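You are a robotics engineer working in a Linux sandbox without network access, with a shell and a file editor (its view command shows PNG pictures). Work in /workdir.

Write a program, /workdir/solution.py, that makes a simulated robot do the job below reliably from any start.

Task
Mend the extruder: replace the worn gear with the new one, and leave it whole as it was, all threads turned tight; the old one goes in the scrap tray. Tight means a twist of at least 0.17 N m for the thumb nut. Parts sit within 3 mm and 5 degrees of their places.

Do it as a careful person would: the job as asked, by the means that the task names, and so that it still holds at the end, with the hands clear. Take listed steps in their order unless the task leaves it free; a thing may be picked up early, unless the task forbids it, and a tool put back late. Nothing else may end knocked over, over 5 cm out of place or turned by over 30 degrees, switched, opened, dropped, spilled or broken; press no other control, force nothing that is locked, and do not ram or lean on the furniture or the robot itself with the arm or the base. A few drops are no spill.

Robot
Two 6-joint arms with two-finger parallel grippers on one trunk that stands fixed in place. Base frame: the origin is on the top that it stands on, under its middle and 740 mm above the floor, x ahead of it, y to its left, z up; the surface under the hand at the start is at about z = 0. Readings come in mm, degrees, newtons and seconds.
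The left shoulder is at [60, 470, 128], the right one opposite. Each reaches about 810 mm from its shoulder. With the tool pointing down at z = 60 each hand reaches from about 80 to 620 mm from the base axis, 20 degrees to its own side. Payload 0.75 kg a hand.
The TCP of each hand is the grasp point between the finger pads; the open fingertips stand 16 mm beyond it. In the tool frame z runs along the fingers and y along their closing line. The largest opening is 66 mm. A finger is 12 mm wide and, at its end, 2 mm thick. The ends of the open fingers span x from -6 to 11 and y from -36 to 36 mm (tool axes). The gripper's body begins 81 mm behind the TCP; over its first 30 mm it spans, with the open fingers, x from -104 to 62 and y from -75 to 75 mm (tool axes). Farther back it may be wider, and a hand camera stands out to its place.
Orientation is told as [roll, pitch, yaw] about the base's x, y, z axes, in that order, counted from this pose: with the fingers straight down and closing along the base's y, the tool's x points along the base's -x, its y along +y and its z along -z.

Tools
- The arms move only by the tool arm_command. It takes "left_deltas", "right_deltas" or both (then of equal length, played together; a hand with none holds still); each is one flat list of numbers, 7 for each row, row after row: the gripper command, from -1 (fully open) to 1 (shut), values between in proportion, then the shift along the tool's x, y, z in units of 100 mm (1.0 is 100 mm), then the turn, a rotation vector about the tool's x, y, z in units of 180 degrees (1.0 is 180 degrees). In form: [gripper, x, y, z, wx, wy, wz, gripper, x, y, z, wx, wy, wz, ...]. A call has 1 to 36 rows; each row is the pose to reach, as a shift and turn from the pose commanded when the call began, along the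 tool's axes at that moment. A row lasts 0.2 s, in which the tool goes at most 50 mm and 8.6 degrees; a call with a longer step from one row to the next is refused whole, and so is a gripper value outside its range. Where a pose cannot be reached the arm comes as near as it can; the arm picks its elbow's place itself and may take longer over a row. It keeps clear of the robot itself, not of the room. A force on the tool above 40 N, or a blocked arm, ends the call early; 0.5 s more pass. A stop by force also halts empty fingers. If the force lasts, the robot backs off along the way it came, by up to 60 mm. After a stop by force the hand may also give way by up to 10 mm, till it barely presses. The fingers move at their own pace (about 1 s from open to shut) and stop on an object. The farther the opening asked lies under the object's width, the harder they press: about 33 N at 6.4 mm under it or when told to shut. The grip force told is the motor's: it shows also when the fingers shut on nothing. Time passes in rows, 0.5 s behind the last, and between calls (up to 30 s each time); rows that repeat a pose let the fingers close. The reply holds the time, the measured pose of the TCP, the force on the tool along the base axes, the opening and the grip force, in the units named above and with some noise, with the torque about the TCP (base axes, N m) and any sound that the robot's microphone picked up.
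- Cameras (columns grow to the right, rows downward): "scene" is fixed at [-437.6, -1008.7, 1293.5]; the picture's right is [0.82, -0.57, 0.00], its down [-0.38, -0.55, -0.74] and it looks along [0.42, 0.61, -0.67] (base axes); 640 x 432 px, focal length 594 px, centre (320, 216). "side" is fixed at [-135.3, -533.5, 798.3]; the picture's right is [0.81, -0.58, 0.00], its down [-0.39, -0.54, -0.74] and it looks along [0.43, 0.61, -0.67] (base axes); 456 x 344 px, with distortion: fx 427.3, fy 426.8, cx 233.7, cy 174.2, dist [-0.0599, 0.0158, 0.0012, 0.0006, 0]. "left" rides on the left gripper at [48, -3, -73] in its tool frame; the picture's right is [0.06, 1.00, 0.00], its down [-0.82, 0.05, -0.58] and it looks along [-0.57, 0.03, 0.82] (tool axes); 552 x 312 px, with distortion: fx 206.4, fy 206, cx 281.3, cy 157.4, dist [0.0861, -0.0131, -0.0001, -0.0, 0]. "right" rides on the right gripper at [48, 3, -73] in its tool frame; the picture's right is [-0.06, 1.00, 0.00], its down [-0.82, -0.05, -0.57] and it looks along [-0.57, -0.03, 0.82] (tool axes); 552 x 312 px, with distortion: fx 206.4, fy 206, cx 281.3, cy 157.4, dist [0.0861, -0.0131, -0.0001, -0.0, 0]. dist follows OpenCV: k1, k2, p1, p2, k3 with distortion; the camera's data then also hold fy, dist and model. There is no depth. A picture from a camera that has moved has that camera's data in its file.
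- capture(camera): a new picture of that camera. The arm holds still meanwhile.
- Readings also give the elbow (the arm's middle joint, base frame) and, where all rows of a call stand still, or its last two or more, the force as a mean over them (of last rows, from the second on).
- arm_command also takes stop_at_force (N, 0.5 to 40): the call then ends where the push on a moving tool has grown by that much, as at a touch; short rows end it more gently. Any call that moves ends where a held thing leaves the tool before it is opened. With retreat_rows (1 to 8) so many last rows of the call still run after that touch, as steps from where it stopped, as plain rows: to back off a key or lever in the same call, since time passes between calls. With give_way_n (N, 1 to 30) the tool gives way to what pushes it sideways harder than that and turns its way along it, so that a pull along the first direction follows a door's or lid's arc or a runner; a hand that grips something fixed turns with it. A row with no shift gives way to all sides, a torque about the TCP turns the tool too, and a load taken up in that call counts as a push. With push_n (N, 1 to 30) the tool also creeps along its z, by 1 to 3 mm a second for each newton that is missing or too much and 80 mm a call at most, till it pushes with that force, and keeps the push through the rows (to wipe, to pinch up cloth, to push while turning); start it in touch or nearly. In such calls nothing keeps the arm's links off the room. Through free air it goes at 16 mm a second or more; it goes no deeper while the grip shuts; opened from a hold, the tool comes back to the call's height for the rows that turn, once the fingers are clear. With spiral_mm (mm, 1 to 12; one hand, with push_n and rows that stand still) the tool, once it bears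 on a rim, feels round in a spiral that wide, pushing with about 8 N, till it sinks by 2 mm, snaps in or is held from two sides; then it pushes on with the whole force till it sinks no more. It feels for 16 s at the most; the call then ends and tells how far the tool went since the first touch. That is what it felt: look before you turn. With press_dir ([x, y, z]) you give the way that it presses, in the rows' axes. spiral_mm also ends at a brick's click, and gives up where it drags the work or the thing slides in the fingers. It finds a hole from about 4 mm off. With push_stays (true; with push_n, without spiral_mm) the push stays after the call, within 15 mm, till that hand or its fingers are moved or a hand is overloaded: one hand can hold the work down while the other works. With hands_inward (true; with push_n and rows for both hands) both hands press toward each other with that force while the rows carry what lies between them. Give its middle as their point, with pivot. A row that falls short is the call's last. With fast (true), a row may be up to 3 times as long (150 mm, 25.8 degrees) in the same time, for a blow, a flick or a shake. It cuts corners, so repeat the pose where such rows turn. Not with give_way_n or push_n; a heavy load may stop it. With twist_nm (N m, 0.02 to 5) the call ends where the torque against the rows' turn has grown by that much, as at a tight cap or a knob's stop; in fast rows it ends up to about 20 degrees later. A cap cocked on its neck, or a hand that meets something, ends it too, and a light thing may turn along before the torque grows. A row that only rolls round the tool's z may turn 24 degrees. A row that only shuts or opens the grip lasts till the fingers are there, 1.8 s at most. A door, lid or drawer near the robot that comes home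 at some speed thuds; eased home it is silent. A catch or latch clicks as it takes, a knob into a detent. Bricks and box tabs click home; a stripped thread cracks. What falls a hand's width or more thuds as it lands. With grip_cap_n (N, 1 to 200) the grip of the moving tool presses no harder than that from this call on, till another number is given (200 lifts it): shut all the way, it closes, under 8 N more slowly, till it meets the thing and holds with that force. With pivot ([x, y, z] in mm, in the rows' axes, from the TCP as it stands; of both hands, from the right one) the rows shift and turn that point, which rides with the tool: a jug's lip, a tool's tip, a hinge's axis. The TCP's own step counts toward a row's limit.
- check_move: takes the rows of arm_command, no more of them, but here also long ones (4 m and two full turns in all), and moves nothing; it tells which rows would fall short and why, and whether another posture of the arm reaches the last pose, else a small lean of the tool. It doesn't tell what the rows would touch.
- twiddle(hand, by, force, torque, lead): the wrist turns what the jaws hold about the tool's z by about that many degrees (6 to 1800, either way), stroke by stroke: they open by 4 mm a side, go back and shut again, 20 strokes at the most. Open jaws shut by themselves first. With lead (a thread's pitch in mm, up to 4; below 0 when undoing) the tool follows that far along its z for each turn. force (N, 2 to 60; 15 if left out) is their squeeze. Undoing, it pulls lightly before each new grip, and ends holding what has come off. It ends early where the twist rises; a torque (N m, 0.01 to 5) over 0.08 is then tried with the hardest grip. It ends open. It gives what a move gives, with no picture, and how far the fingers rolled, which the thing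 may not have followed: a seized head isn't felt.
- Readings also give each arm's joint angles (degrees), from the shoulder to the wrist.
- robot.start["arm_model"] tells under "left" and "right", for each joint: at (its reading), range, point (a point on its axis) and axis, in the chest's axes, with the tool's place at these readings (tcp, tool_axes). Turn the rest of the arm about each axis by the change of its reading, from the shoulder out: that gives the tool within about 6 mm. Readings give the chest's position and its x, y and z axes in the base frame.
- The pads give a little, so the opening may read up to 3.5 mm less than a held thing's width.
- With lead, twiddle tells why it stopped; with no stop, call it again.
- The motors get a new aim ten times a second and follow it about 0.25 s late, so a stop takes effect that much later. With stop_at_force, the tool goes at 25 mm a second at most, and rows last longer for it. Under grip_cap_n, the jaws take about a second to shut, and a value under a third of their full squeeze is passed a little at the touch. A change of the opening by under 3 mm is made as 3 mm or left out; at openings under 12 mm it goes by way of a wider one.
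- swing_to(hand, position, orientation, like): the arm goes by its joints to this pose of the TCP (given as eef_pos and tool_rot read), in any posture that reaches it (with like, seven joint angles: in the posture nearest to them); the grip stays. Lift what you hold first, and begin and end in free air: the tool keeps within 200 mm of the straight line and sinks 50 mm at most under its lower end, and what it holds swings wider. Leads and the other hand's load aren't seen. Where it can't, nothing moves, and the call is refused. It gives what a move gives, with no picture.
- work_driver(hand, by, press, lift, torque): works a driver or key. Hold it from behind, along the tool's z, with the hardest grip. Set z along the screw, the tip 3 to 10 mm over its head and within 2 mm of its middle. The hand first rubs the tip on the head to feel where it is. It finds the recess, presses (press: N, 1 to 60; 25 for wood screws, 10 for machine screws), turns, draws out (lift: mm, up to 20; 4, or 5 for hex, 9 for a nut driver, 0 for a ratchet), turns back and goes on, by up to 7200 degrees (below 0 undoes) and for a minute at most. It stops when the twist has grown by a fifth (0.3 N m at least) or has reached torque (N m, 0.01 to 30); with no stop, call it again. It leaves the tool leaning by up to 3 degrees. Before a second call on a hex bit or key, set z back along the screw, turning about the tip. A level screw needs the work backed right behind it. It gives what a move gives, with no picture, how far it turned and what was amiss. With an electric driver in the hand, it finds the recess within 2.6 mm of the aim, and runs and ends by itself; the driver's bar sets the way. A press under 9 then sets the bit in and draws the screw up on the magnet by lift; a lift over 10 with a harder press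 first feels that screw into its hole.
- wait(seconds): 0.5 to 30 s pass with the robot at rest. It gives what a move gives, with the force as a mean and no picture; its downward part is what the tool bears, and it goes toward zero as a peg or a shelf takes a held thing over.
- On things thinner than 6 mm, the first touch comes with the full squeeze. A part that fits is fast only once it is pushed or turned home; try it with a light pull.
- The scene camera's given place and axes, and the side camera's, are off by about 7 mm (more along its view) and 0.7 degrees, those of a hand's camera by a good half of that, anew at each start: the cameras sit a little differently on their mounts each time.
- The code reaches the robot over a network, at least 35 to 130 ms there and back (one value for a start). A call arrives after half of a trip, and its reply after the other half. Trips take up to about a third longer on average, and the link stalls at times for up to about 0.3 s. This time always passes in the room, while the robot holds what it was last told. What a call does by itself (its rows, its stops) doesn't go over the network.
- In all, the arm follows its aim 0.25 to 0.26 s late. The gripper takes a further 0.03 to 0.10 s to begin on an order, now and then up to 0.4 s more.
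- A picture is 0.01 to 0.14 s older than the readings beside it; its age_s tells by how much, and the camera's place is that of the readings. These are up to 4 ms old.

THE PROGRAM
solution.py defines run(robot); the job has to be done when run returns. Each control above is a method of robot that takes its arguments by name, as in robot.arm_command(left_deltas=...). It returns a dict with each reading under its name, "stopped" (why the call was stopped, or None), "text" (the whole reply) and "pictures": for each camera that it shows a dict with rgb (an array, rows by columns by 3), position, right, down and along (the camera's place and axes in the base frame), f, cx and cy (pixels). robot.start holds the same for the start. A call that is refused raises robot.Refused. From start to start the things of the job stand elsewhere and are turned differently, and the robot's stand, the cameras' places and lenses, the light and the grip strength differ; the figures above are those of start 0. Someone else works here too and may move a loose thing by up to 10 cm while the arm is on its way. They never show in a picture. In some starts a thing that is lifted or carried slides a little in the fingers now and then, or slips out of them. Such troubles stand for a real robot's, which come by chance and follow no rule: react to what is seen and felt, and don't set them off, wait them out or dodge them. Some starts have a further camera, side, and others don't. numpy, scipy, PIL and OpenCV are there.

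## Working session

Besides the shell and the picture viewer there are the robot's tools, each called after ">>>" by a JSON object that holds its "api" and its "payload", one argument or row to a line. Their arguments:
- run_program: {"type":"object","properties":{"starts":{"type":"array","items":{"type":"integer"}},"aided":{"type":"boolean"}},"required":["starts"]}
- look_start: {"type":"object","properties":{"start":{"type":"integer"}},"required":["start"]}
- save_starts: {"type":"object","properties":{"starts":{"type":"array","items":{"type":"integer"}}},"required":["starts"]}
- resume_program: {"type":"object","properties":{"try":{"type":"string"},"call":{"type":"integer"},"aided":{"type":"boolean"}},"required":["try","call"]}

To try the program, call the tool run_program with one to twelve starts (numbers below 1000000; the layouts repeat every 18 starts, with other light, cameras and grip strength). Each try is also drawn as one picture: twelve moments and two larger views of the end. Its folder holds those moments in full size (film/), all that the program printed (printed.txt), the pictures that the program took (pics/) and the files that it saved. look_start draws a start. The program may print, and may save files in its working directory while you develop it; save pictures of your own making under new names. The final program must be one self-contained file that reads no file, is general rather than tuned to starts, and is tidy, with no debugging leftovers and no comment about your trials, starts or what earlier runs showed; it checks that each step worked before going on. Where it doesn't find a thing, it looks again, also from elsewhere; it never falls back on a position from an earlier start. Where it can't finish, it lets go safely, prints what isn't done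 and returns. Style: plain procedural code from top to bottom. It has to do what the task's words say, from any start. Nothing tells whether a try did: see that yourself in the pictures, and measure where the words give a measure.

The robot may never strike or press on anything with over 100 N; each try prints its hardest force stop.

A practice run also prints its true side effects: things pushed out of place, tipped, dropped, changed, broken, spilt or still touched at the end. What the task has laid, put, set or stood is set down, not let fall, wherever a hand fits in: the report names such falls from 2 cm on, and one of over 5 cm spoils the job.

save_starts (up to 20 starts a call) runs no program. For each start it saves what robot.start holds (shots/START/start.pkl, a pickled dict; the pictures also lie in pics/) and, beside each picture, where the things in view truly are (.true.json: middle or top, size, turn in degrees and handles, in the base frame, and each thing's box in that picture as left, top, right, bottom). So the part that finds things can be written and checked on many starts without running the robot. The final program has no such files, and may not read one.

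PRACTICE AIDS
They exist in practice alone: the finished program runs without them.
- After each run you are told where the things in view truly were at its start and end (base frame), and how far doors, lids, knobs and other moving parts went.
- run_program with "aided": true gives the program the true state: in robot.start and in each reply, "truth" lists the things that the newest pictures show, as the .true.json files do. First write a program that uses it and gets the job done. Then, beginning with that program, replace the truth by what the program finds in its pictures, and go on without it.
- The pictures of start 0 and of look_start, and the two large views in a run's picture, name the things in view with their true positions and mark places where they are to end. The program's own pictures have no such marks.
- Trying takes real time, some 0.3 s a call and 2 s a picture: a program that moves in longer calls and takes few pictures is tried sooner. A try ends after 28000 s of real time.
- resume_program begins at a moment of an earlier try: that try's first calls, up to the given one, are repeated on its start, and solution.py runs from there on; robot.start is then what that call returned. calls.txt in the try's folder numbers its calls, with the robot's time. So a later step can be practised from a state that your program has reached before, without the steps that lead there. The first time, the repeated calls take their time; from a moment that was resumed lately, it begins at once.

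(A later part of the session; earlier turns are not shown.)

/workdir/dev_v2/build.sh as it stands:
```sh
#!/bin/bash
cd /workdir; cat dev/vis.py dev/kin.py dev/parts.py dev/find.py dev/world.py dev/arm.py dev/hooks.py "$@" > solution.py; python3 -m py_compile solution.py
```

View /workdir/pics/m.png

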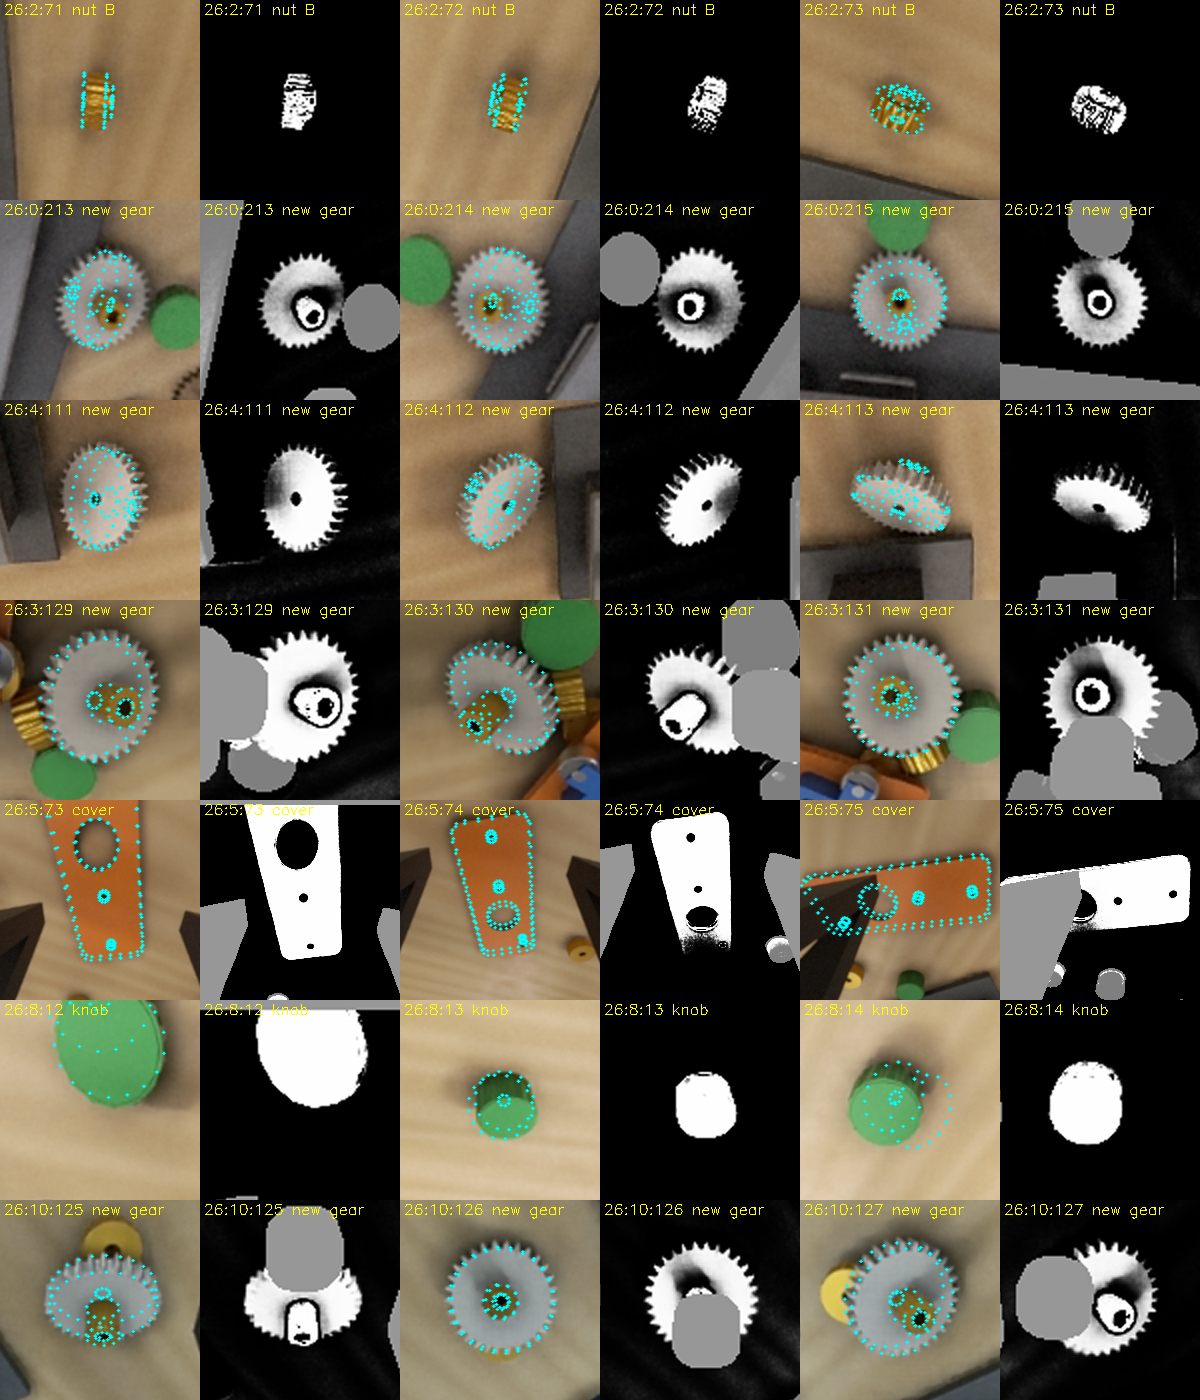

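```bash
cd /workdir; ls; ls dev; wc -l dev/*.py; cat dev/build.sh
```

```text
__pycache__
dev
dev_v2
dev_v3
dev_v4
lay.py
pics
runs
shots
solution.py
start0
S6.pkl
arm.py
avg.py
base.py
blob.py
blob_.py
build.sh
bundle.py
cases.py
dbg.py
drift.py
e14.pkl
ed.py
f25.sh
find.py
fing.pkl
fing.py
fing2.py
hooks.py
job.py
kin.py
ld.py
lib4.py
lying.py
mont.py
old
p1.pkl
parts.py
plot.py
rect.py
rp.py
seg.sh
show.py
summ.sh
t1.py
t10.py
t11.py
t12.py
t13.py
t14.py
t15.py
t16.py
t17.py
t18.py
t19.py
t2.py
t20.py
t21.py
t22.py
t23.py
t24.py
t25.py
t26.py
t27.py
t3.py
t4.py
t5.py
t6.py
t7.py
t8.py
t9.py
vis.py
world.py
x1.py
x2.py
x3.py
x4.py
x5.py
x6.py
x7.py
x8.py
x9.py
   148 dev/arm.py
    17 dev/avg.py
    30 dev/base.py
     5 dev/blob.py
     2 dev/blob_.py
    36 dev/bundle.py
    35 dev/cases.py
    32 dev/dbg.py
    11 dev/drift.py
     7 dev/ed.py
    63 dev/find.py
    22 dev/fing.py
    70 dev/fing2.py
    32 dev/hooks.py
   662 dev/job.py
    29 dev/kin.py
    12 dev/ld.py
    45 dev/lib4.py
   103 dev/lying.py
    22 dev/mont.py
    54 dev/parts.py
    15 dev/plot.py
    10 dev/rect.py
    21 dev/rp.py
    11 dev/show.py
    15 dev/t1.py
    15 dev/t10.py
    14 dev/t11.py
     8 dev/t12.py
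     9 dev/t13.py
    20 dev/t14.py
    20 dev/t15.py
    20 dev/t16.py
    16 dev/t17.py
     5 dev/t18.py
    20 dev/t19.py
    21 dev/t2.py
    20 dev/t20.py
    19 dev/t21.py
     3 dev/t22.py
    12 dev/t23.py
    20 dev/t24.py
    22 dev/t25.py
    16 dev/t26.py
    16 dev/t27.py
    16 dev/t3.py
    16 dev/t4.py
    10 dev/t5.py
     5 dev/t6.py
    25 dev/t7.py
    19 dev/t8.py
    20 dev/t9.py
   315 dev/vis.py
   238 dev/world.py
    28 dev/x1.py
    69 dev/x2.py
    28 dev/x3.py
    65 dev/x4.py
    41 dev/x5.py
     5 dev/x6.py
     8 dev/x7.py
    36 dev/x8.py
    37 dev/x9.py
  2786 total
#!/bin/bash
cd /workdir; cat dev/vis.py dev/kin.py dev/parts.py dev/find.py dev/world.py dev/lying.py dev/arm.py dev/hooks.py "$@" > solution.py; python3 -m py_compile solution.py
```

```bash
cd /workdir/dev; cat job.py
```

```text
# ---------------------------------------------------------------- room for the hands

SHOULDER = {"left": np.array([60.0, 470.0]), "right": np.array([60.0, -470.0])}
REACH = 550.0
SAFE = 132.0
PAD = 3.0
LEAN = 38.0

def other(hand):
    return "left" if hand == "right" else "right"

def stretch(hand, T):
    return np.linalg.norm(T[..., :2, 3] - SHOULDER[hand], axis=-1)

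def nearest(T):
    return min(SIDE, key=lambda hand: stretch(hand, T))

def hand_for(T):
    """The hand that does most of the work, unless that place is far for it and nearer for the other."""
    main = nearest(pose("extruder"))
    return main if stretch(main, T) < 530 else nearest(T)

def wrist(hand, T):
    """How far the wrist is rolled from its middle when the tool points down."""
    out = T[..., :2, 3] - SHOULDER[hand]
    angle = np.arctan2(-T[..., 1, 0], -T[..., 0, 0]) - np.arctan2(out[..., 1], out[..., 0])
    return (np.degrees(angle) + 180) % 360 - 180

def heights(skip, fixtures=True):
    """How high things stand over each cell of the table. The fixtures are the leaflet and the robot."""
    H = S.leaflet * fixtures
    for place, radius, height in (((0, 0), 50, 70), ((0, 0), 32, 900), (SHOULDER["left"], 115, 300),
                                  (SHOULDER["right"], 115, 300)):
        H = np.maximum(H, fixtures * height * (np.linalg.norm(GRID - place, axis=2) < radius))
    for name, thing in S.thing.items():
        if name not in skip and thing.state in ("loose", "fitted", "perched"):
            T = pose(name)
            xy = (GRID - T[:2, 3]) @ T[:2, :2]
            for s in thing.shape:
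                H = np.maximum(H, (T[2, 3] + s["z"][1]) * inside(s, xy))
    return H.astype(np.float32)

def widened(H, mm):
    size = 2 * int(round(mm / CELL)) + 1
    return cv2.dilate(H, cv2.getStructuringElement(cv2.MORPH_ELLIPSE, (size, size)))

def hand_points(opening):
    """Points on the fingers, the camera and the underside of the gripper's body."""
    box = lambda x0, x1, y, up: [(a, b, TIP - up) for a in np.linspace(x0, x1, int((x1 - x0) / 12) + 2)
                                 for b in np.linspace(-y, y, int(y / 6) + 2)]
    points = box(-104, 62, 75, 97) + box(-104, 62, 75, 130) + box(30, 65, 25, 76) + box(-50, 50, 50, 220)
    for up in (0, 15, 30, 45, 60, 80):
        points += box(-3 - 0.4 * up, 10 + 0.2 * up, opening / 2 + 3 + 0.5 * up, up)
    return np.array(points)

def underside(name):
    rim = np.vstack([outline(s, np.array([0, 0, 500.0]), 8)[0] for s in S.thing[name].shape]) * [1, 1, 0]
    return np.vstack([rim, rim / 2])

def placed(poses, points):
    return np.einsum("nij,kj->nki", poses[:, :3, :3], points) + poses[:, None, :3, 3]

def room(poses, points, H):
    """For each pose of the tool, by how many mm its points clear all that stands."""
    P, clear = placed(poses, points), np.zeros(len(poses))
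    for margin in (4, 9, 15, 22, 30):
        wide = widened(H, margin)[cell(P[..., :2])]
        clear[((wide == 0) | (P[..., 2] > wide + min(margin, 12))).all(1)] = margin
    return clear

def jaws_round(hand, name):
    return min(max(S.thing[name].opening, width(hand) + 13), 66)

def lean_of(hold):
    """By how much the tool leans, about its closing line, when the held part is upright."""
    return np.degrees(np.arctan2(hold[0, 2], -hold[2, 2]))

def free_spot(hand, name, shared):
    """A pose on the table for the held part, as near upright as can be; a shared one is in reach of both hands."""
    part = S.thing[name]
    base = inv(part.hold)
    if part.makeshift:
        base = frame(DOWN) @ frame(spin([0, np.clip(lean_of(part.hold), -LEAN, LEAN), 0]))
    base = frame(spin([0, 0, -heading(base)]) @ base[:3, :3])
    base = raised(base, -bottom(name, base @ part.hold))
    xy = GRID[::5, ::5].reshape(-1, 2)
    xy = xy[(xy[:, 0] > 95) & (np.abs(np.linalg.norm(xy - SHOULDER[hand], axis=1) - 370) < REACH - 370)]
    tools = np.array([flat(0, 0, 0, yaw) @ base for yaw in range(0, 360, 30)])[None].repeat(len(xy), 0)
    tools[..., :2, 3] = xy[:, None]
    tools = tools.reshape(-1, 4, 4)
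    both = stretch(other(hand), tools) < REACH
    cost = np.linalg.norm(tools[:, :2, 3] - home(name)[:2, 3], axis=1) + 0.4 * np.abs(wrist(hand, tools))
    cost += 2 * np.maximum(stretch(hand, tools) - 470, 0) + 3 * np.maximum(170 - np.hypot(*tools[:, :2, 3].T), 0)
    cost += 1000 * (np.abs(wrist(hand, tools)) > 140)
    cost += 1000 * ~both + 2 * np.maximum(stretch(other(hand), tools) - 500, 0) if shared else 120 * both
    order = np.argsort(cost)[:6000]
    points = np.vstack([hand_points(jaws_round(hand, name)), carry(part.hold, underside(name))])
    clear = room(tools[order], points, heights([name]))
    for k in order[np.argsort(cost[order] + 15 * (30 - clear) + 2000 * (clear == 0))]:
        if reachable(hand, tools[k]) and reachable(hand, raised(tools[k], 60)):
            log('   spot', name, tools[k][:2, 3], 'wrist', wrist(hand, tools[k]), 'clear', clear[order == k], 'cost', cost[k])
            return tools[k] @ part.hold
    raise Again(f"there is no place to set the {name} down")

def grip(name, yaw):
    """The tool's pose on a part. The thin cover is taken deeper where there is room under it."""
    part = S.thing[name]
    tip = -3.5 if name == "cover" and part.state != "loose" else part.tip
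    return pose(name) @ upright(0, 0, tip, yaw) @ flat(-PAD if part.period else 0, 0, 0)

def grip_yaw(hand, name):
    part = S.thing[name]
    yaws = np.array(part.yaws if part.period or part.state != "loose" else range(0, 360, 15))
    tools = np.array([grip(name, yaw) for yaw in yaws])
    cost = np.abs(wrist(hand, tools)) + 1000 * (np.abs(wrist(hand, tools)) > 165)
    if part.state == "loose":
        cost += 10 * (30 - room(tools, hand_points(part.opening), heights([name, tray_under(pose(name))])))
        cost += np.abs(wrist(hand, home(name) @ inv(pose(name)) @ tools)) if part.period else 0
        cost += 100 * ~np.isin(yaws, part.yaws) if name == "knob" else 0
    return yaws[cost.argmin()]

# ---------------------------------------------------------------- moving about and looking

def travel(hand, T):
    """Go to a pose over all that stands. A held part is carried no higher than it must."""
    name, A = held_by(hand), tool(hand)
    g = gap(A, T)
    if np.hypot(*g[:2]) < 10 and abs(g[5]) < 15:
        return move(hand, T, 12)
    g[5] = (heading(T) - heading(A) + 180) % 360 - 180
    g[5] += 360 * round((wrist(hand, T) - wrist(hand, A) - g[5]) / 360)
    t = np.linspace(0, 1, int(max(np.hypot(*g[:2]) / 5, abs(g[5]) / 4)) + 2)
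    lean_from, lean_to = (flat(0, 0, 0, -heading(B)) @ frame(B[:3, :3]) for B in (A, T))
    at = lambda k: flat(*(A[:3, 3] + k * g[:3]), heading(A) + k * g[5]) @ part_way(lean_from, gap(lean_from, lean_to), k)
    path = np.array([at(k) for k in t])
    points = hand_points(width(hand))
    if name:
        points = np.vstack([points, carry(S.thing[name].hold, underside(name))])
    P = placed(path, points)
    under = np.clip(widened(heights([name]), 16)[cell(P[..., :2])], 18, 220)
    z = path[:, 2, 3] + (under + 20 - P[..., 2]).max(1)
    z = z if name else np.maximum(z, np.maximum(path[:, 2, 3], SAFE + TIP))
    rise(hand, z[0] - 8)
    z[0], z[-1] = max(z[0], tool(hand)[2, 3]), max(z[-1], T[2, 3])
    z = (z - 12 * np.abs(np.arange(len(z))[:, None] - np.arange(len(z)))).max(1)
    rise(hand, z[0] - 14)
    steps = np.hypot(np.hypot(*g[:2]) * t[1], np.diff(z)) / (12 if name else 30)
    rows = np.r_[0, np.cumsum(np.maximum(steps, abs(g[5]) * t[1] / 7.5))]
    ks = np.r_[np.interp(np.linspace(0, rows[-1], int(rows[-1]) + 2), rows, t), 1]
    play(hand, [aim_for(hand, raised(at(k), np.interp(k, t, z) - at(k)[2, 3])) for k in ks])
    if z[-1] > T[2, 3] + 3:
        move(hand, T, 12 if name else 18)

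def rest(hand):
    T = upright(250, 330 * SIDE[hand], 250, 0)
    if np.linalg.norm(gap(tool(hand), T)[:3]) > 30:
        travel(hand, T)

def hover(hand, xy, tip_z, yaw, back):
    """Look at a place from some mm behind it, or from as near as reach and room allow."""
    rest(other(hand))
    out = xy - back * spin([0, 0, yaw])[:2, 0] - SHOULDER[hand]
    far = np.clip(np.linalg.norm(out), 190, np.sqrt(595 ** 2 - (tip_z + 88) ** 2))
    tools = np.array([upright(*(SHOULDER[hand] + unit(out) * (far - k)), tip_z, yaw) for k in range(0, 200, 20)])
    tools[:, 0, 3] = np.maximum(tools[:, 0, 3], 130)
    T = tools[np.argmax(room(tools, hand_points(66), heights([])) >= 22)]
    travel(hand, T @ flat(0, 0, 0, wrist(hand, T) - np.clip(wrist(hand, T), -160, 160)))
    return look(hand)

def fixed_views(pictures):
    return [(make_view(pictures[name]), camera_frame(pictures[name])) for name in S.fixed]

def overview():
    """Fresh pictures from the fixed cameras, with the arms out of the way."""
    for hand in SIDE:
        rest(hand)
    return fixed_views({name: S.robot.capture(camera=name)["pictures"][name] for name in S.fixed})

def views_for(hand, name):
    """Hand pictures that may show a thing: where it was, where the fixed cameras suggest, then all over."""
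    back = 20 if name == "extruder" else 65 if "tray" in name else 35
    if S.thing[name].state != "unseen":
        xy = pose(name)[:2, 3]
        yaw = yaw_of(pose(name)) + 90 if name == "extruder" else 0
        yaw += 180 * (abs(wrist(hand, upright(*xy, 0, yaw))) > 140)
        for turn in (0, 80, -80, 180):
            yield hover(hand, xy, 175, yaw + turn, back)
    found, visited = [item for view, cam in overview() for item in guesses(view, cam, name)], []
    for score, T in sorted(found, key=lambda item: -item[0]):
        if score > 0.2 and len(visited) < 3 and all(np.linalg.norm(gap(T, A)[:2]) > 50 for A in visited):
            visited.append(T)
            yield hover(hand_for(T), T[:2, 3], 150, 0, back)
    for hand, side in SIDE.items():
        for x, y in ((250, 330), (220, 180), (220, 30)):
            for yaw in (0, -90, 90):
                yield hover(hand, np.array([x, y * side]), 200, yaw, 0)

def size_up(name, sights, place):
    """Look from three sides at a patch that may be a fallen part. Tells whether it is."""
    part, hand = S.thing[name], hand_for(flat(*place))
    for turn in (90, -90, 0):
        towards = pose("extruder")[:2, 3] - place[:2]
        tip_z = max(place[2] + 45, widened(heights([], False), 70)[cell(place[:2])] + 15)
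        view = hover(hand, place[:2], tip_z, np.degrees(np.arctan2(towards[1], towards[0])) + turn, 25)
        observe(view, "extruder")
        sights.append(evidence(view, name))
        place = likeliest_place(sights, name)[1]
    share, T = how_it_lies(sights[1:], name, place)
    log('   lies', share, T[:3, 3], 'tilt', np.degrees(np.arccos(T[2, 2])))
    if share < 0.45:
        return False
    floor, play = TRAY_FLOOR if tray_under(T) else 0.0, inv(home(name)) @ T
    lay(name, T, 4, 3, floor)
    if T[2, 2] > 0.98 and np.hypot(*play[:2, 3]) < 3 and -3 < play[2, 3] < part.entry:
        part.state, part.play = "perched", flat(0, 0, max(play[2, 3], 0))
    elif T[2, 2] < 0.98 or abs(T[2, 3] - floor) > 4.5 or stretch(nearest(T), T) > 575 or not observe(view, name):
        part.state, part.lie = "askew", T
    return True

def find(hand, name):
    """Make sure by a hand's camera where a thing stands, searching farther and farther afield."""
    thing, tried = S.thing[name], []
    for view in views_for(hand, name):
        if thing.state == "lost":
            observe(view, "extruder")
            if gauge(view, name, np.arange(0, thing.entry + 3, 4)):
                return
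            thing.state, sight = "lost", evidence(view, name)
            score, place = likeliest_place([sight], name, tried)
            log('   patch', score, place)
            if score > 0.15:
                tried.append(place)
                if size_up(name, [sight], place):
                    return
                continue
        if thing.seen_by and observe(view, name) or search(view, name):
            return
    if name in BODIES:
        thing.state, thing.seen_by = "lost", set()
    raise Again(f"the {name} is nowhere to be seen")

def make_sure(name):
    """Find the extruder and this thing again if there is reason to doubt their places. Right a part that is askew."""
    for n in ("extruder", name):
        thing = S.thing[n]
        for _ in range(4):
            if thing.state == "askew":
                pick_up(n)
            if thing.state in SIDE and thing.makeshift:
                lower(thing.state, n, free_spot(thing.state, n, False))
                thing.state = "lost"
            if thing.state in ("unseen", "lost", "loose") and not thing.seen_by:
                for hand in SIDE:
                    if not held_by(hand) and thing.state == "lost":
                        open_to(hand, min(width(hand) + 25, 66))
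                find(hand_for(pose(n)), n)
        if thing.state == "askew":
            raise Again(f"the {n} doesn't come to lie upright")

def get_to_know(hand, name):
    """Each arm has errors of its own, so a thing that only the other hand has seen gets a look from afar."""
    if hand not in S.thing[name].seen_by:
        find(hand, name)

def survey():
    """Find the extruder and the trays roughly, then the extruder well."""
    S.fixed = [name for name in ("scene", "side") if name in S.robot.start["pictures"]]
    for hand in SIDE:
        rise(hand, 235, 25)
    views = overview() + fixed_views(S.robot.start["pictures"])
    for name in ("extruder", "scrap tray", "spares tray"):
        score, T = max((item for view, cam in views for item in guesses(view, cam, name)), key=lambda item: item[0])
        log('   rough', name, score, T[:2, 3], yaw_of(T))
        if score > 0.25:
            lay(name, T, 20, 6)
    make_sure("extruder")
    hand = hand_for(pose("extruder"))
    for turn in (45, 90):
        view = hover(hand, pose("extruder")[:2, 3], SAFE, yaw_of(pose("extruder")) + turn, 0)
        confirm(view, "extruder")
    slopes_seen = []
    for view, cam in views:
        score, T = min(guesses(view, cam, "extruder")[:2], key=lambda item: abs(gap(item[1], pose("extruder"))[5]))
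        error = gap(T, pose("extruder"))[:2]
        if score > 0.25 and np.linalg.norm(error) < 80:
            slopes_seen.append(leaflet_heights(view, frame(p=[*error, 0]) @ cam))
    S.leaflet = max(slopes_seen, key=np.sum, default=S.leaflet)
    for name in ("scrap tray", "spares tray"):
        make_sure(name)
    lay("new gear", pose("spares tray"), 25, 5, TRAY_FLOOR)

# ---------------------------------------------------------------- taking and setting down

def confirm(view, name, surely=False):
    """Give the step up if a picture shows that a thing is no longer in its place."""
    if held_by(view["hand"]):
        observe_held(view, held_by(view["hand"]))
    seen = observe(view, name)
    if seen is False or surely and not seen:
        S.thing[name].seen_by.clear()
        raise Again(f"the {name} is not where it was")

def reach_for(hand, name):
< truncated lines 304-311 >
...art.opening / 33
    travel(hand, raised(grip(name, yaw), over + (20 if subject == "extruder" else 45)))
    confirm(look(hand), subject, True)
    move(hand, raised(grip(name, yaw), over), 10)
    confirm(look(hand), subject)
    settle(hand, raised(grip(name, yaw), over - 5), 1.5, 3)
    confirm(look(hand), subject)
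    shift(hand, gap(tool(hand), grip(name, yaw))[2] + 3)
    confirm(look(hand), subject)
    settle(hand, grip(name, yaw), 0.8, 0.7)
    miss = gap(tool(hand), grip(name, yaw))
    if np.abs(miss[:2]).max() > 2.5 or not -2.5 < miss[2] < 4:
        S.thing[subject].seen_by.clear()
        raise Again(f"the fingers can't get round the {name}")

def shut_on(hand, name, across):
    part, opening = S.thing[name], width(hand)
    ease(hand)
    open_to(hand, 0)
    if abs(width(hand) - across) > 2.5 + 2 * part.makeshift:
        open_to(hand, opening)
        lay(name, pose(name), 10, 10)
        part.state = "lost"
        raise Again(f"the fingers didn't shut on the {name} as they should")

def lift(hand, name):
    """Draw the gripped part straight up, off the table or its pins."""
    part, start = S.thing[name], tool(hand)[2, 3]
    hold = inv(tool(hand)) @ pose(name)
    square = round(heading(inv(hold)) / 90) * 90 if part.period else heading(inv(hold))
    pinned, part.state = part.state != "loose", hand
    part.gripped = part.hold = frame(upright(0, 0, 0, square)[:3, :3].T, hold[:3, 3] * [1, 0, 1])
    if pinned:
        loosen(S.thing["extruder"].slots, [1, 1, 1])
        draw_off(hand, name)
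    rise(hand, max(start + 18, tool(hand)[2, 3] + 6), 5)
    observe_held(look(hand), name)

def draw_off(hand, name):
    """Raise the held part till it is off its pins, but let go rather than lift the extruder by it."""
    part = S.thing[name]
    for _ in range(8):
        missing = part.entry + 3 - off_home(name)[2]
        if missing < 0:
            return
        shift(hand, min(missing + 3, 6 if "nut" in name else 15), 2.5)
        if S.now[hand + "_wrist_force"][2] < (-11.5 if "nut" in name else -15):
            break
    move(hand, tool(hand), 5)
    let_go(hand, name, "perched")
    raise Again(f"the {name} doesn't come off")

def let_go(hand, name, state):
    """Open the fingers on a part that sits on its pins."""
    part = S.thing[name]
    part.play = flat(0, 0, max(off_home(name)[2], 0))
    part.state = state
    open_to(hand, jaws_round(hand, name))

def take(hand, name):
    reach_for(hand, name)
    shut_on(hand, name, S.thing[name].width)
    lift(hand, name)

def makeshift_grip(name, opening):
    """The hand, and its pose in the frame of a part that lies askew, that best let it be set upright."""
    part, T, s = S.thing[name], pose(name), BODIES[name][1][0]
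    ways = [(yaw, lean, depth, slide) for yaw in (part.yaws if part.period else range(0, 360, 15))
            for lean in range(-180, 180, 10) for depth in (2, 4, 7)
            for slide in ((0, -25, 25) if name == "cover" else (0,))]
    grips = np.array([flat(slide, 0, np.mean(s["z"]), yaw) @ frame(DOWN) @ frame(spin([0, lean, 0]))
                      @ frame(p=[-PAD, 0, depth - TIP]) for yaw, lean, depth, slide in ways])
    _, lean, depth, slide = np.abs(ways).T
    slant = np.degrees(np.arccos(np.clip(-(T @ grips)[:, 2, 2], -1, 1)))
    fit = (slant < LEAN + 8) & (lean < LEAN + (30 if part.period else 115))
    cost = (np.maximum(lean - LEAN, 0) + 0.3 * slant + 0.1 * lean - 3 * depth + 0.3 * slide)[fit]
    grips, H = grips[fit], heights([name, tray_under(T)])
    points = hand_points(opening)
    P = placed(T @ grips, points)
    cost += 1000 * (P[..., 2] < widened(H, 3)[cell(P[..., :2])] + min(bottom(name, T), 4) + 0.5).any(1)
    cost -= np.minimum(room(T @ grips, points, H), 15)
    options = [(cost[k] + 0.1 * abs(wrist(hand, T @ grips[k])) + 0.1 * max(stretch(hand, T) - 450, 0), hand, k)
               for hand in SIDE for k in np.flatnonzero(cost < 500)]
    for _, hand, k in sorted(options):
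        if all(reachable(hand, T @ grips[k] @ flat(0, 0, -back)) for back in (0, 60)):
            log('   makeshift', hand, np.array(ways)[fit][k], 'slant', slant[fit][k], 'cost', cost[k])
            return hand, grips[k]
    raise Again(f"the {name} lies where or how it can't be taken and righted")

def pick_up(name):
    """Take a part that lies askew in whatever way it can be taken."""
    part, s = S.thing[name], BODIES[name][1][0]
    across, part.makeshift = part.width if part.period else 2 * s["r"] - 1, True
    opening = min(across + 17, 66)
    try:
        hand, G = makeshift_grip(name, opening)
        rest(other(hand))
        S.arm[hand].grip = 1 - opening / 33
        travel(hand, part.lie @ G @ flat(0, 0, -60))
        for back in (25, 0):
            part.lie = climb([evidence(snap(hand), name)], name, part.lie, (4, 2, 1, 0.5), 3)[2]
            move(hand, part.lie @ G @ flat(0, 0, -back - 3), 8)
        settle(hand, part.lie @ G, 1, 1.5, 6)
        log('   miss', gap(tool(hand), part.lie @ G)); snap(hand)
        shut_on(hand, name, across)
    except Again:
        lay(name, pose(name), 10, 10)
        part.state = "lost"
        raise
    part.state, part.hold = hand, inv(G)
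    if np.linalg.norm(off_home(name)) < 30:
        draw_off(hand, name)
    shift(hand, 30, 4)

def lower(hand, name, T):
    """Lower the held part till it touches, let go and draw back."""
    part, floor = S.thing[name], bottom(name, T)
    over = lambda: min(bottom(name, pose(name)), tips(hand)[2]) - floor
    travel(hand, raised(T @ inv(part.hold), 38))
    observe_held(look(hand), name)
    move(hand, raised(T @ inv(part.hold), 18), 10)
    settle(hand, raised(T @ inv(part.hold), 8), 2.5, 2, 4)
    for _ in range(4):
        shift(hand, -over() - 10, 3, stop_at_force=3)
        if over() < 2:
            break
    log('   down', pose(name)[:3, 3], over())
    lay(name, pose(name), 2, 3, floor)
    open_to(hand, jaws_round(hand, name))
    rise(hand, tool(hand)[2, 3] + 50, 8)

def set_down(hand, name, T):
    lower(hand, name, T)
    observe(look(hand), name)
    make_sure(name)

def fetch(hand, name):
    """Get a part into this hand, by way of the other and the table if it is out of reach."""
    part = S.thing[name]
    if part.state not in SIDE:
        take(hand if stretch(hand, pose(name)) < REACH else nearest(pose(name)), name)
    if part.state == other(hand):
        set_down(other(hand), name, free_spot(other(hand), name, True))
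        take(hand, name)

# ---------------------------------------------------------------- the thumb nuts

STROKE = 270.0
STROKE_RISE = 0.6
THREAD = 5.2

def grip_nut(hand, name, roll_to):
    """Open, wind the wrist back, see how high the nut stands and shut on it squarely. Tells that height."""
    part = S.thing[name]
    open_to(hand, part.opening)
    roll(hand, wrist(hand, tool(hand)) - roll_to)
    view = look(hand)
    confirm(view, "extruder")
    gauge(view, name, [part.play[2, 3]])
    height = float(np.clip(part.play[2, 3], 0, THREAD + 1))
    part.play = flat(0, 0, height)
    settle(hand, home(name) @ upright(0, 0, max(height + 1.5, 4), heading(inv(home(name)) @ tool(hand))), 0.8, 1, 5)
    shut_on(hand, name, part.width)
    loosen(S.thing["extruder"].slots, [0.7, 0.7, 0.5])
    return height

def unscrew(hand, name):
    part = S.thing[name]
    reach_for(hand, name)
    counted = part.play[2, 3]
    for _ in range(18):
        height = grip_nut(hand, name, -STROKE / 2)
        roll(hand, -STROKE, STROKE_RISE)
        counted += STROKE_RISE
        part.play = flat(0, 0, min(height + STROKE_RISE, THREAD))
        if counted > THREAD + 0.7 and height > THREAD - 1.6:
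            part.play = flat(0, 0, THREAD)
            return lift(hand, name)
    raise Again(f"the {name} doesn't come loose")

def twist_home(hand, name):
    """Turn the gripped nut on by small steps. Tells the greatest torque with which it resisted."""
    felt = []
    while len(felt) < 5 and max(felt, default=0) < 0.27:
        roll(hand, 3.5)
        felt.append(S.robot.wait(seconds=1.0)[hand + "_moment"][2])
    log('   felt', felt)
    return max(felt)

def tighten(hand, name):
    """Run a nut that sits on its stud down, then turn it till it resists well above what is asked."""
    part, best = S.thing[name], 0
    for _ in range(16):
        height = grip_nut(hand, name, STROKE / 2)
        part.play = flat(0, 0, max(height - STROKE_RISE, 0))
        if roll(hand, STROKE, -STROKE_RISE, 22 if height > 1.6 else 9, twist_nm=0.15)["stopped"]:
            for tries in (1, 2, 3, 4):
                grip_nut(hand, name, STROKE / 2)
                torque = twist_home(hand, name)
                best = max(best, torque)
                if torque < 0.12:
                    break
                if torque > 0.26 or tries == 4 and best > 0.22:
                    return open_to(hand, part.opening)
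    raise Again(f"the {name} doesn't get tight")

# ---------------------------------------------------------------- fitting parts

def off_home(name):
    return carry(inv(home(name)), pose(name)[:3, 3])

def tooth_phase(view, name):
    """Where the teeth of the held gear lie, in degrees of its own frame."""
    angles = np.radians(np.arange(0, 360, 1.0))
    rim = np.c_[22.6 * np.cos(angles), 22.6 * np.sin(angles), np.full(360, 8.0)]
    uv = pixels(view["pic"], plane(carry(inv(camera(view["hand"])) @ pose(name), rim)))[None]
    light, shown = sample(view["log"], uv)[0].mean(1), sample(view["free"], uv)[0] > 0.99
    light = light - gaussian_filter1d(light, 5, mode="wrap")
    wave = (light * np.exp(30j * angles))[shown].sum()
    log('   phase', np.degrees(np.angle(wave)) / 30, abs(wave) / np.abs(light[shown]).sum())
    return np.degrees(np.angle(wave)) / 30

def feel_down(hand, name, goal):
    """Lower the held part in small steps. Tells whether it got onto all its pins."""
    stalls = 0
    while off_home(name)[2] > S.thing[name].deep and stalls < 4:
        height = off_home(name)[2]
        coax(hand, goal(height - 1.5))
        stalls = stalls + 1 if off_home(name)[2] > height - 0.3 else 0
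        log('   at', off_home(name))
    return stalls < 4

def insert(hand, name):
    """Bring the held part over its pins, down to its seat, and let go."""
    part, turn = S.thing[name], 0.0
    goal = lambda height: raised(home(name), height) @ flat(0, 0, 0, turn) @ inv(part.hold)
    if not part.period:
        yaw = min(part.yaws, key=lambda a: abs(wrist(hand, home(name) @ upright(0, 0, 0, a))))
        turn = yaw - heading(inv(part.hold))
    rest(other(hand))
    travel(hand, goal(part.entry + 22))
    view = look(hand)
    confirm(view, "extruder")
    if name == "new gear":
        turn += (6 - tooth_phase(view, name) - turn + 6) % 12 - 6
    settle(hand, goal(part.entry + 7), 1, 1.5, 5)
    confirm(look(hand), "extruder")
    settle(hand, goal(part.entry + 2), 0.5, 0.8, 8)
    confirm(look(hand), "extruder")
    on_stud = lambda: "nut" in name and off_home(name)[2] < 9
    if not feel_down(hand, name, goal) and not on_stud():
        log('   stalled', off_home(name)); snap(hand)
        if name == "new gear" and off_home(name)[2] < 11:
            play(hand, [S.arm[hand].aim @ flat(0, 0, 0, a) for a in (2, 4, 6, 4, 2, 0, -2, -4, -6, -4, -2, 0)], push_n=2)
        else:
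            press(hand, 6, spiral_mm=3)
    for newtons in (20, 25) if name == "knob" else (2,) if "nut" in name else (4, 8):
        if not on_stud() and (off_home(name)[2] > 1.5 or newtons in (4, 20)):
            press(hand, newtons)
    loosen(S.thing["extruder"].slots, [1, 1, 1])
    log('   seat', off_home(name))
    if off_home(name)[2] > 2.5 and not on_stud():
        draw_off(hand, name)
        raise Again(f"the {name} doesn't go down to its seat")
    let_go(hand, name, "perched")
    if "nut" in name:
        part.play = flat(0, 0, THREAD)

def inspect(hand, name):
    """Look whether a part that was let go sits in its place."""
    part = S.thing[name]
    rise(hand, SAFE + TIP - 8, 8)
    open_to(hand, 66)
    view = look(hand)
    confirm(view, "extruder")
    if not gauge(view, name, [0]) and not gauge(view, name, np.arange(0, part.entry + 3, 4)):
        lay(name, home(name), 30, 30)
        part.state = "lost"
        raise Again(f"the {name} is not to be seen in its place")
    if part.play[2, 3] > 2 or np.abs(turn_of(part.play)).max() > 3.5:
        raise Again(f"the {name} doesn't sit right")
    part.state, part.play = "fitted", flat(*part.play[:2, 3], 0) if part.period else np.eye(4)

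# ---------------------------------------------------------------- the job

def take_off(name):
    part = S.thing[name]
    make_sure(name)
    if part.state in ("fitted", "perched"):
        (unscrew if "nut" in name else take)(hand_for(home(name)), name)
    if part.state in SIDE:
        set_down(part.state, name, free_spot(part.state, name, False))

def scrap(name):
    part, hand = S.thing[name], nearest(pose("scrap tray"))
    make_sure(name)
    if part.state != "loose" or tray_under(pose(name)) != "scrap tray":
        get_to_know(hand, "scrap tray")
        fetch(hand, name)
        T = flat(*pose("scrap tray")[:2, 3], TRAY_FLOOR, -heading(inv(part.hold)))
        set_down(hand, name, T)
    if tray_under(pose(name)) != "scrap tray":
        raise Again(f"the {name} is not in the scrap tray")

def put_on(name):
    part, hand = S.thing[name], hand_for(home(name))
    make_sure(name)
    get_to_know(hand, "extruder")
    if part.state == "perched" and "nut" in name:
        reach_for(hand, name)
    elif part.state != "perched" or part.play[2, 3] > 2 or np.abs(turn_of(part.play)).max() > 3.5:
        fetch(hand, name)
        insert(hand, name)
    elif np.linalg.norm(gap(tool(hand), home(name))[:2]) > 30:
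        hover(hand, home(name)[:2, 3], SAFE, yaw_of(home(name)) + 90, 0)
    if "nut" in name:
        tighten(hand, name)
    inspect(hand, name)

def clear_hands():
    for hand in SIDE:
        if held_by(hand):
            set_down(hand, held_by(hand), free_spot(hand, held_by(hand), False))
        rest(hand)

def attempt(step, *what, tries=8):
    for k in range(tries):
        try:
            for hand in SIDE:
                if S.arm[hand].grip > 0.99 and not held_by(hand):
                    open_to(hand, width(hand) + 12)
            step(*what)
            checkpoint((step.__name__ + "_" + "".join(what)).replace(" ", ""))
            return
        except Again as trouble:
            log('!!', trouble)
            checkpoint(f"again_{int(S.now['time'])}")
            if k == tries - 1:
                raise

def run(robot):
    begin(robot)
    try:
        attempt(survey)
        for name in ("knob", "nut A", "nut B", "cover", "lever"):
            attempt(take_off, name)
        attempt(scrap, "worn gear")
        for name in ("new gear", "lever", "cover", "nut A", "nut B", "knob"):
            attempt(put_on, name)
    except Again as trouble:
        print("Not done:", trouble)
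    attempt(clear_hands)
```

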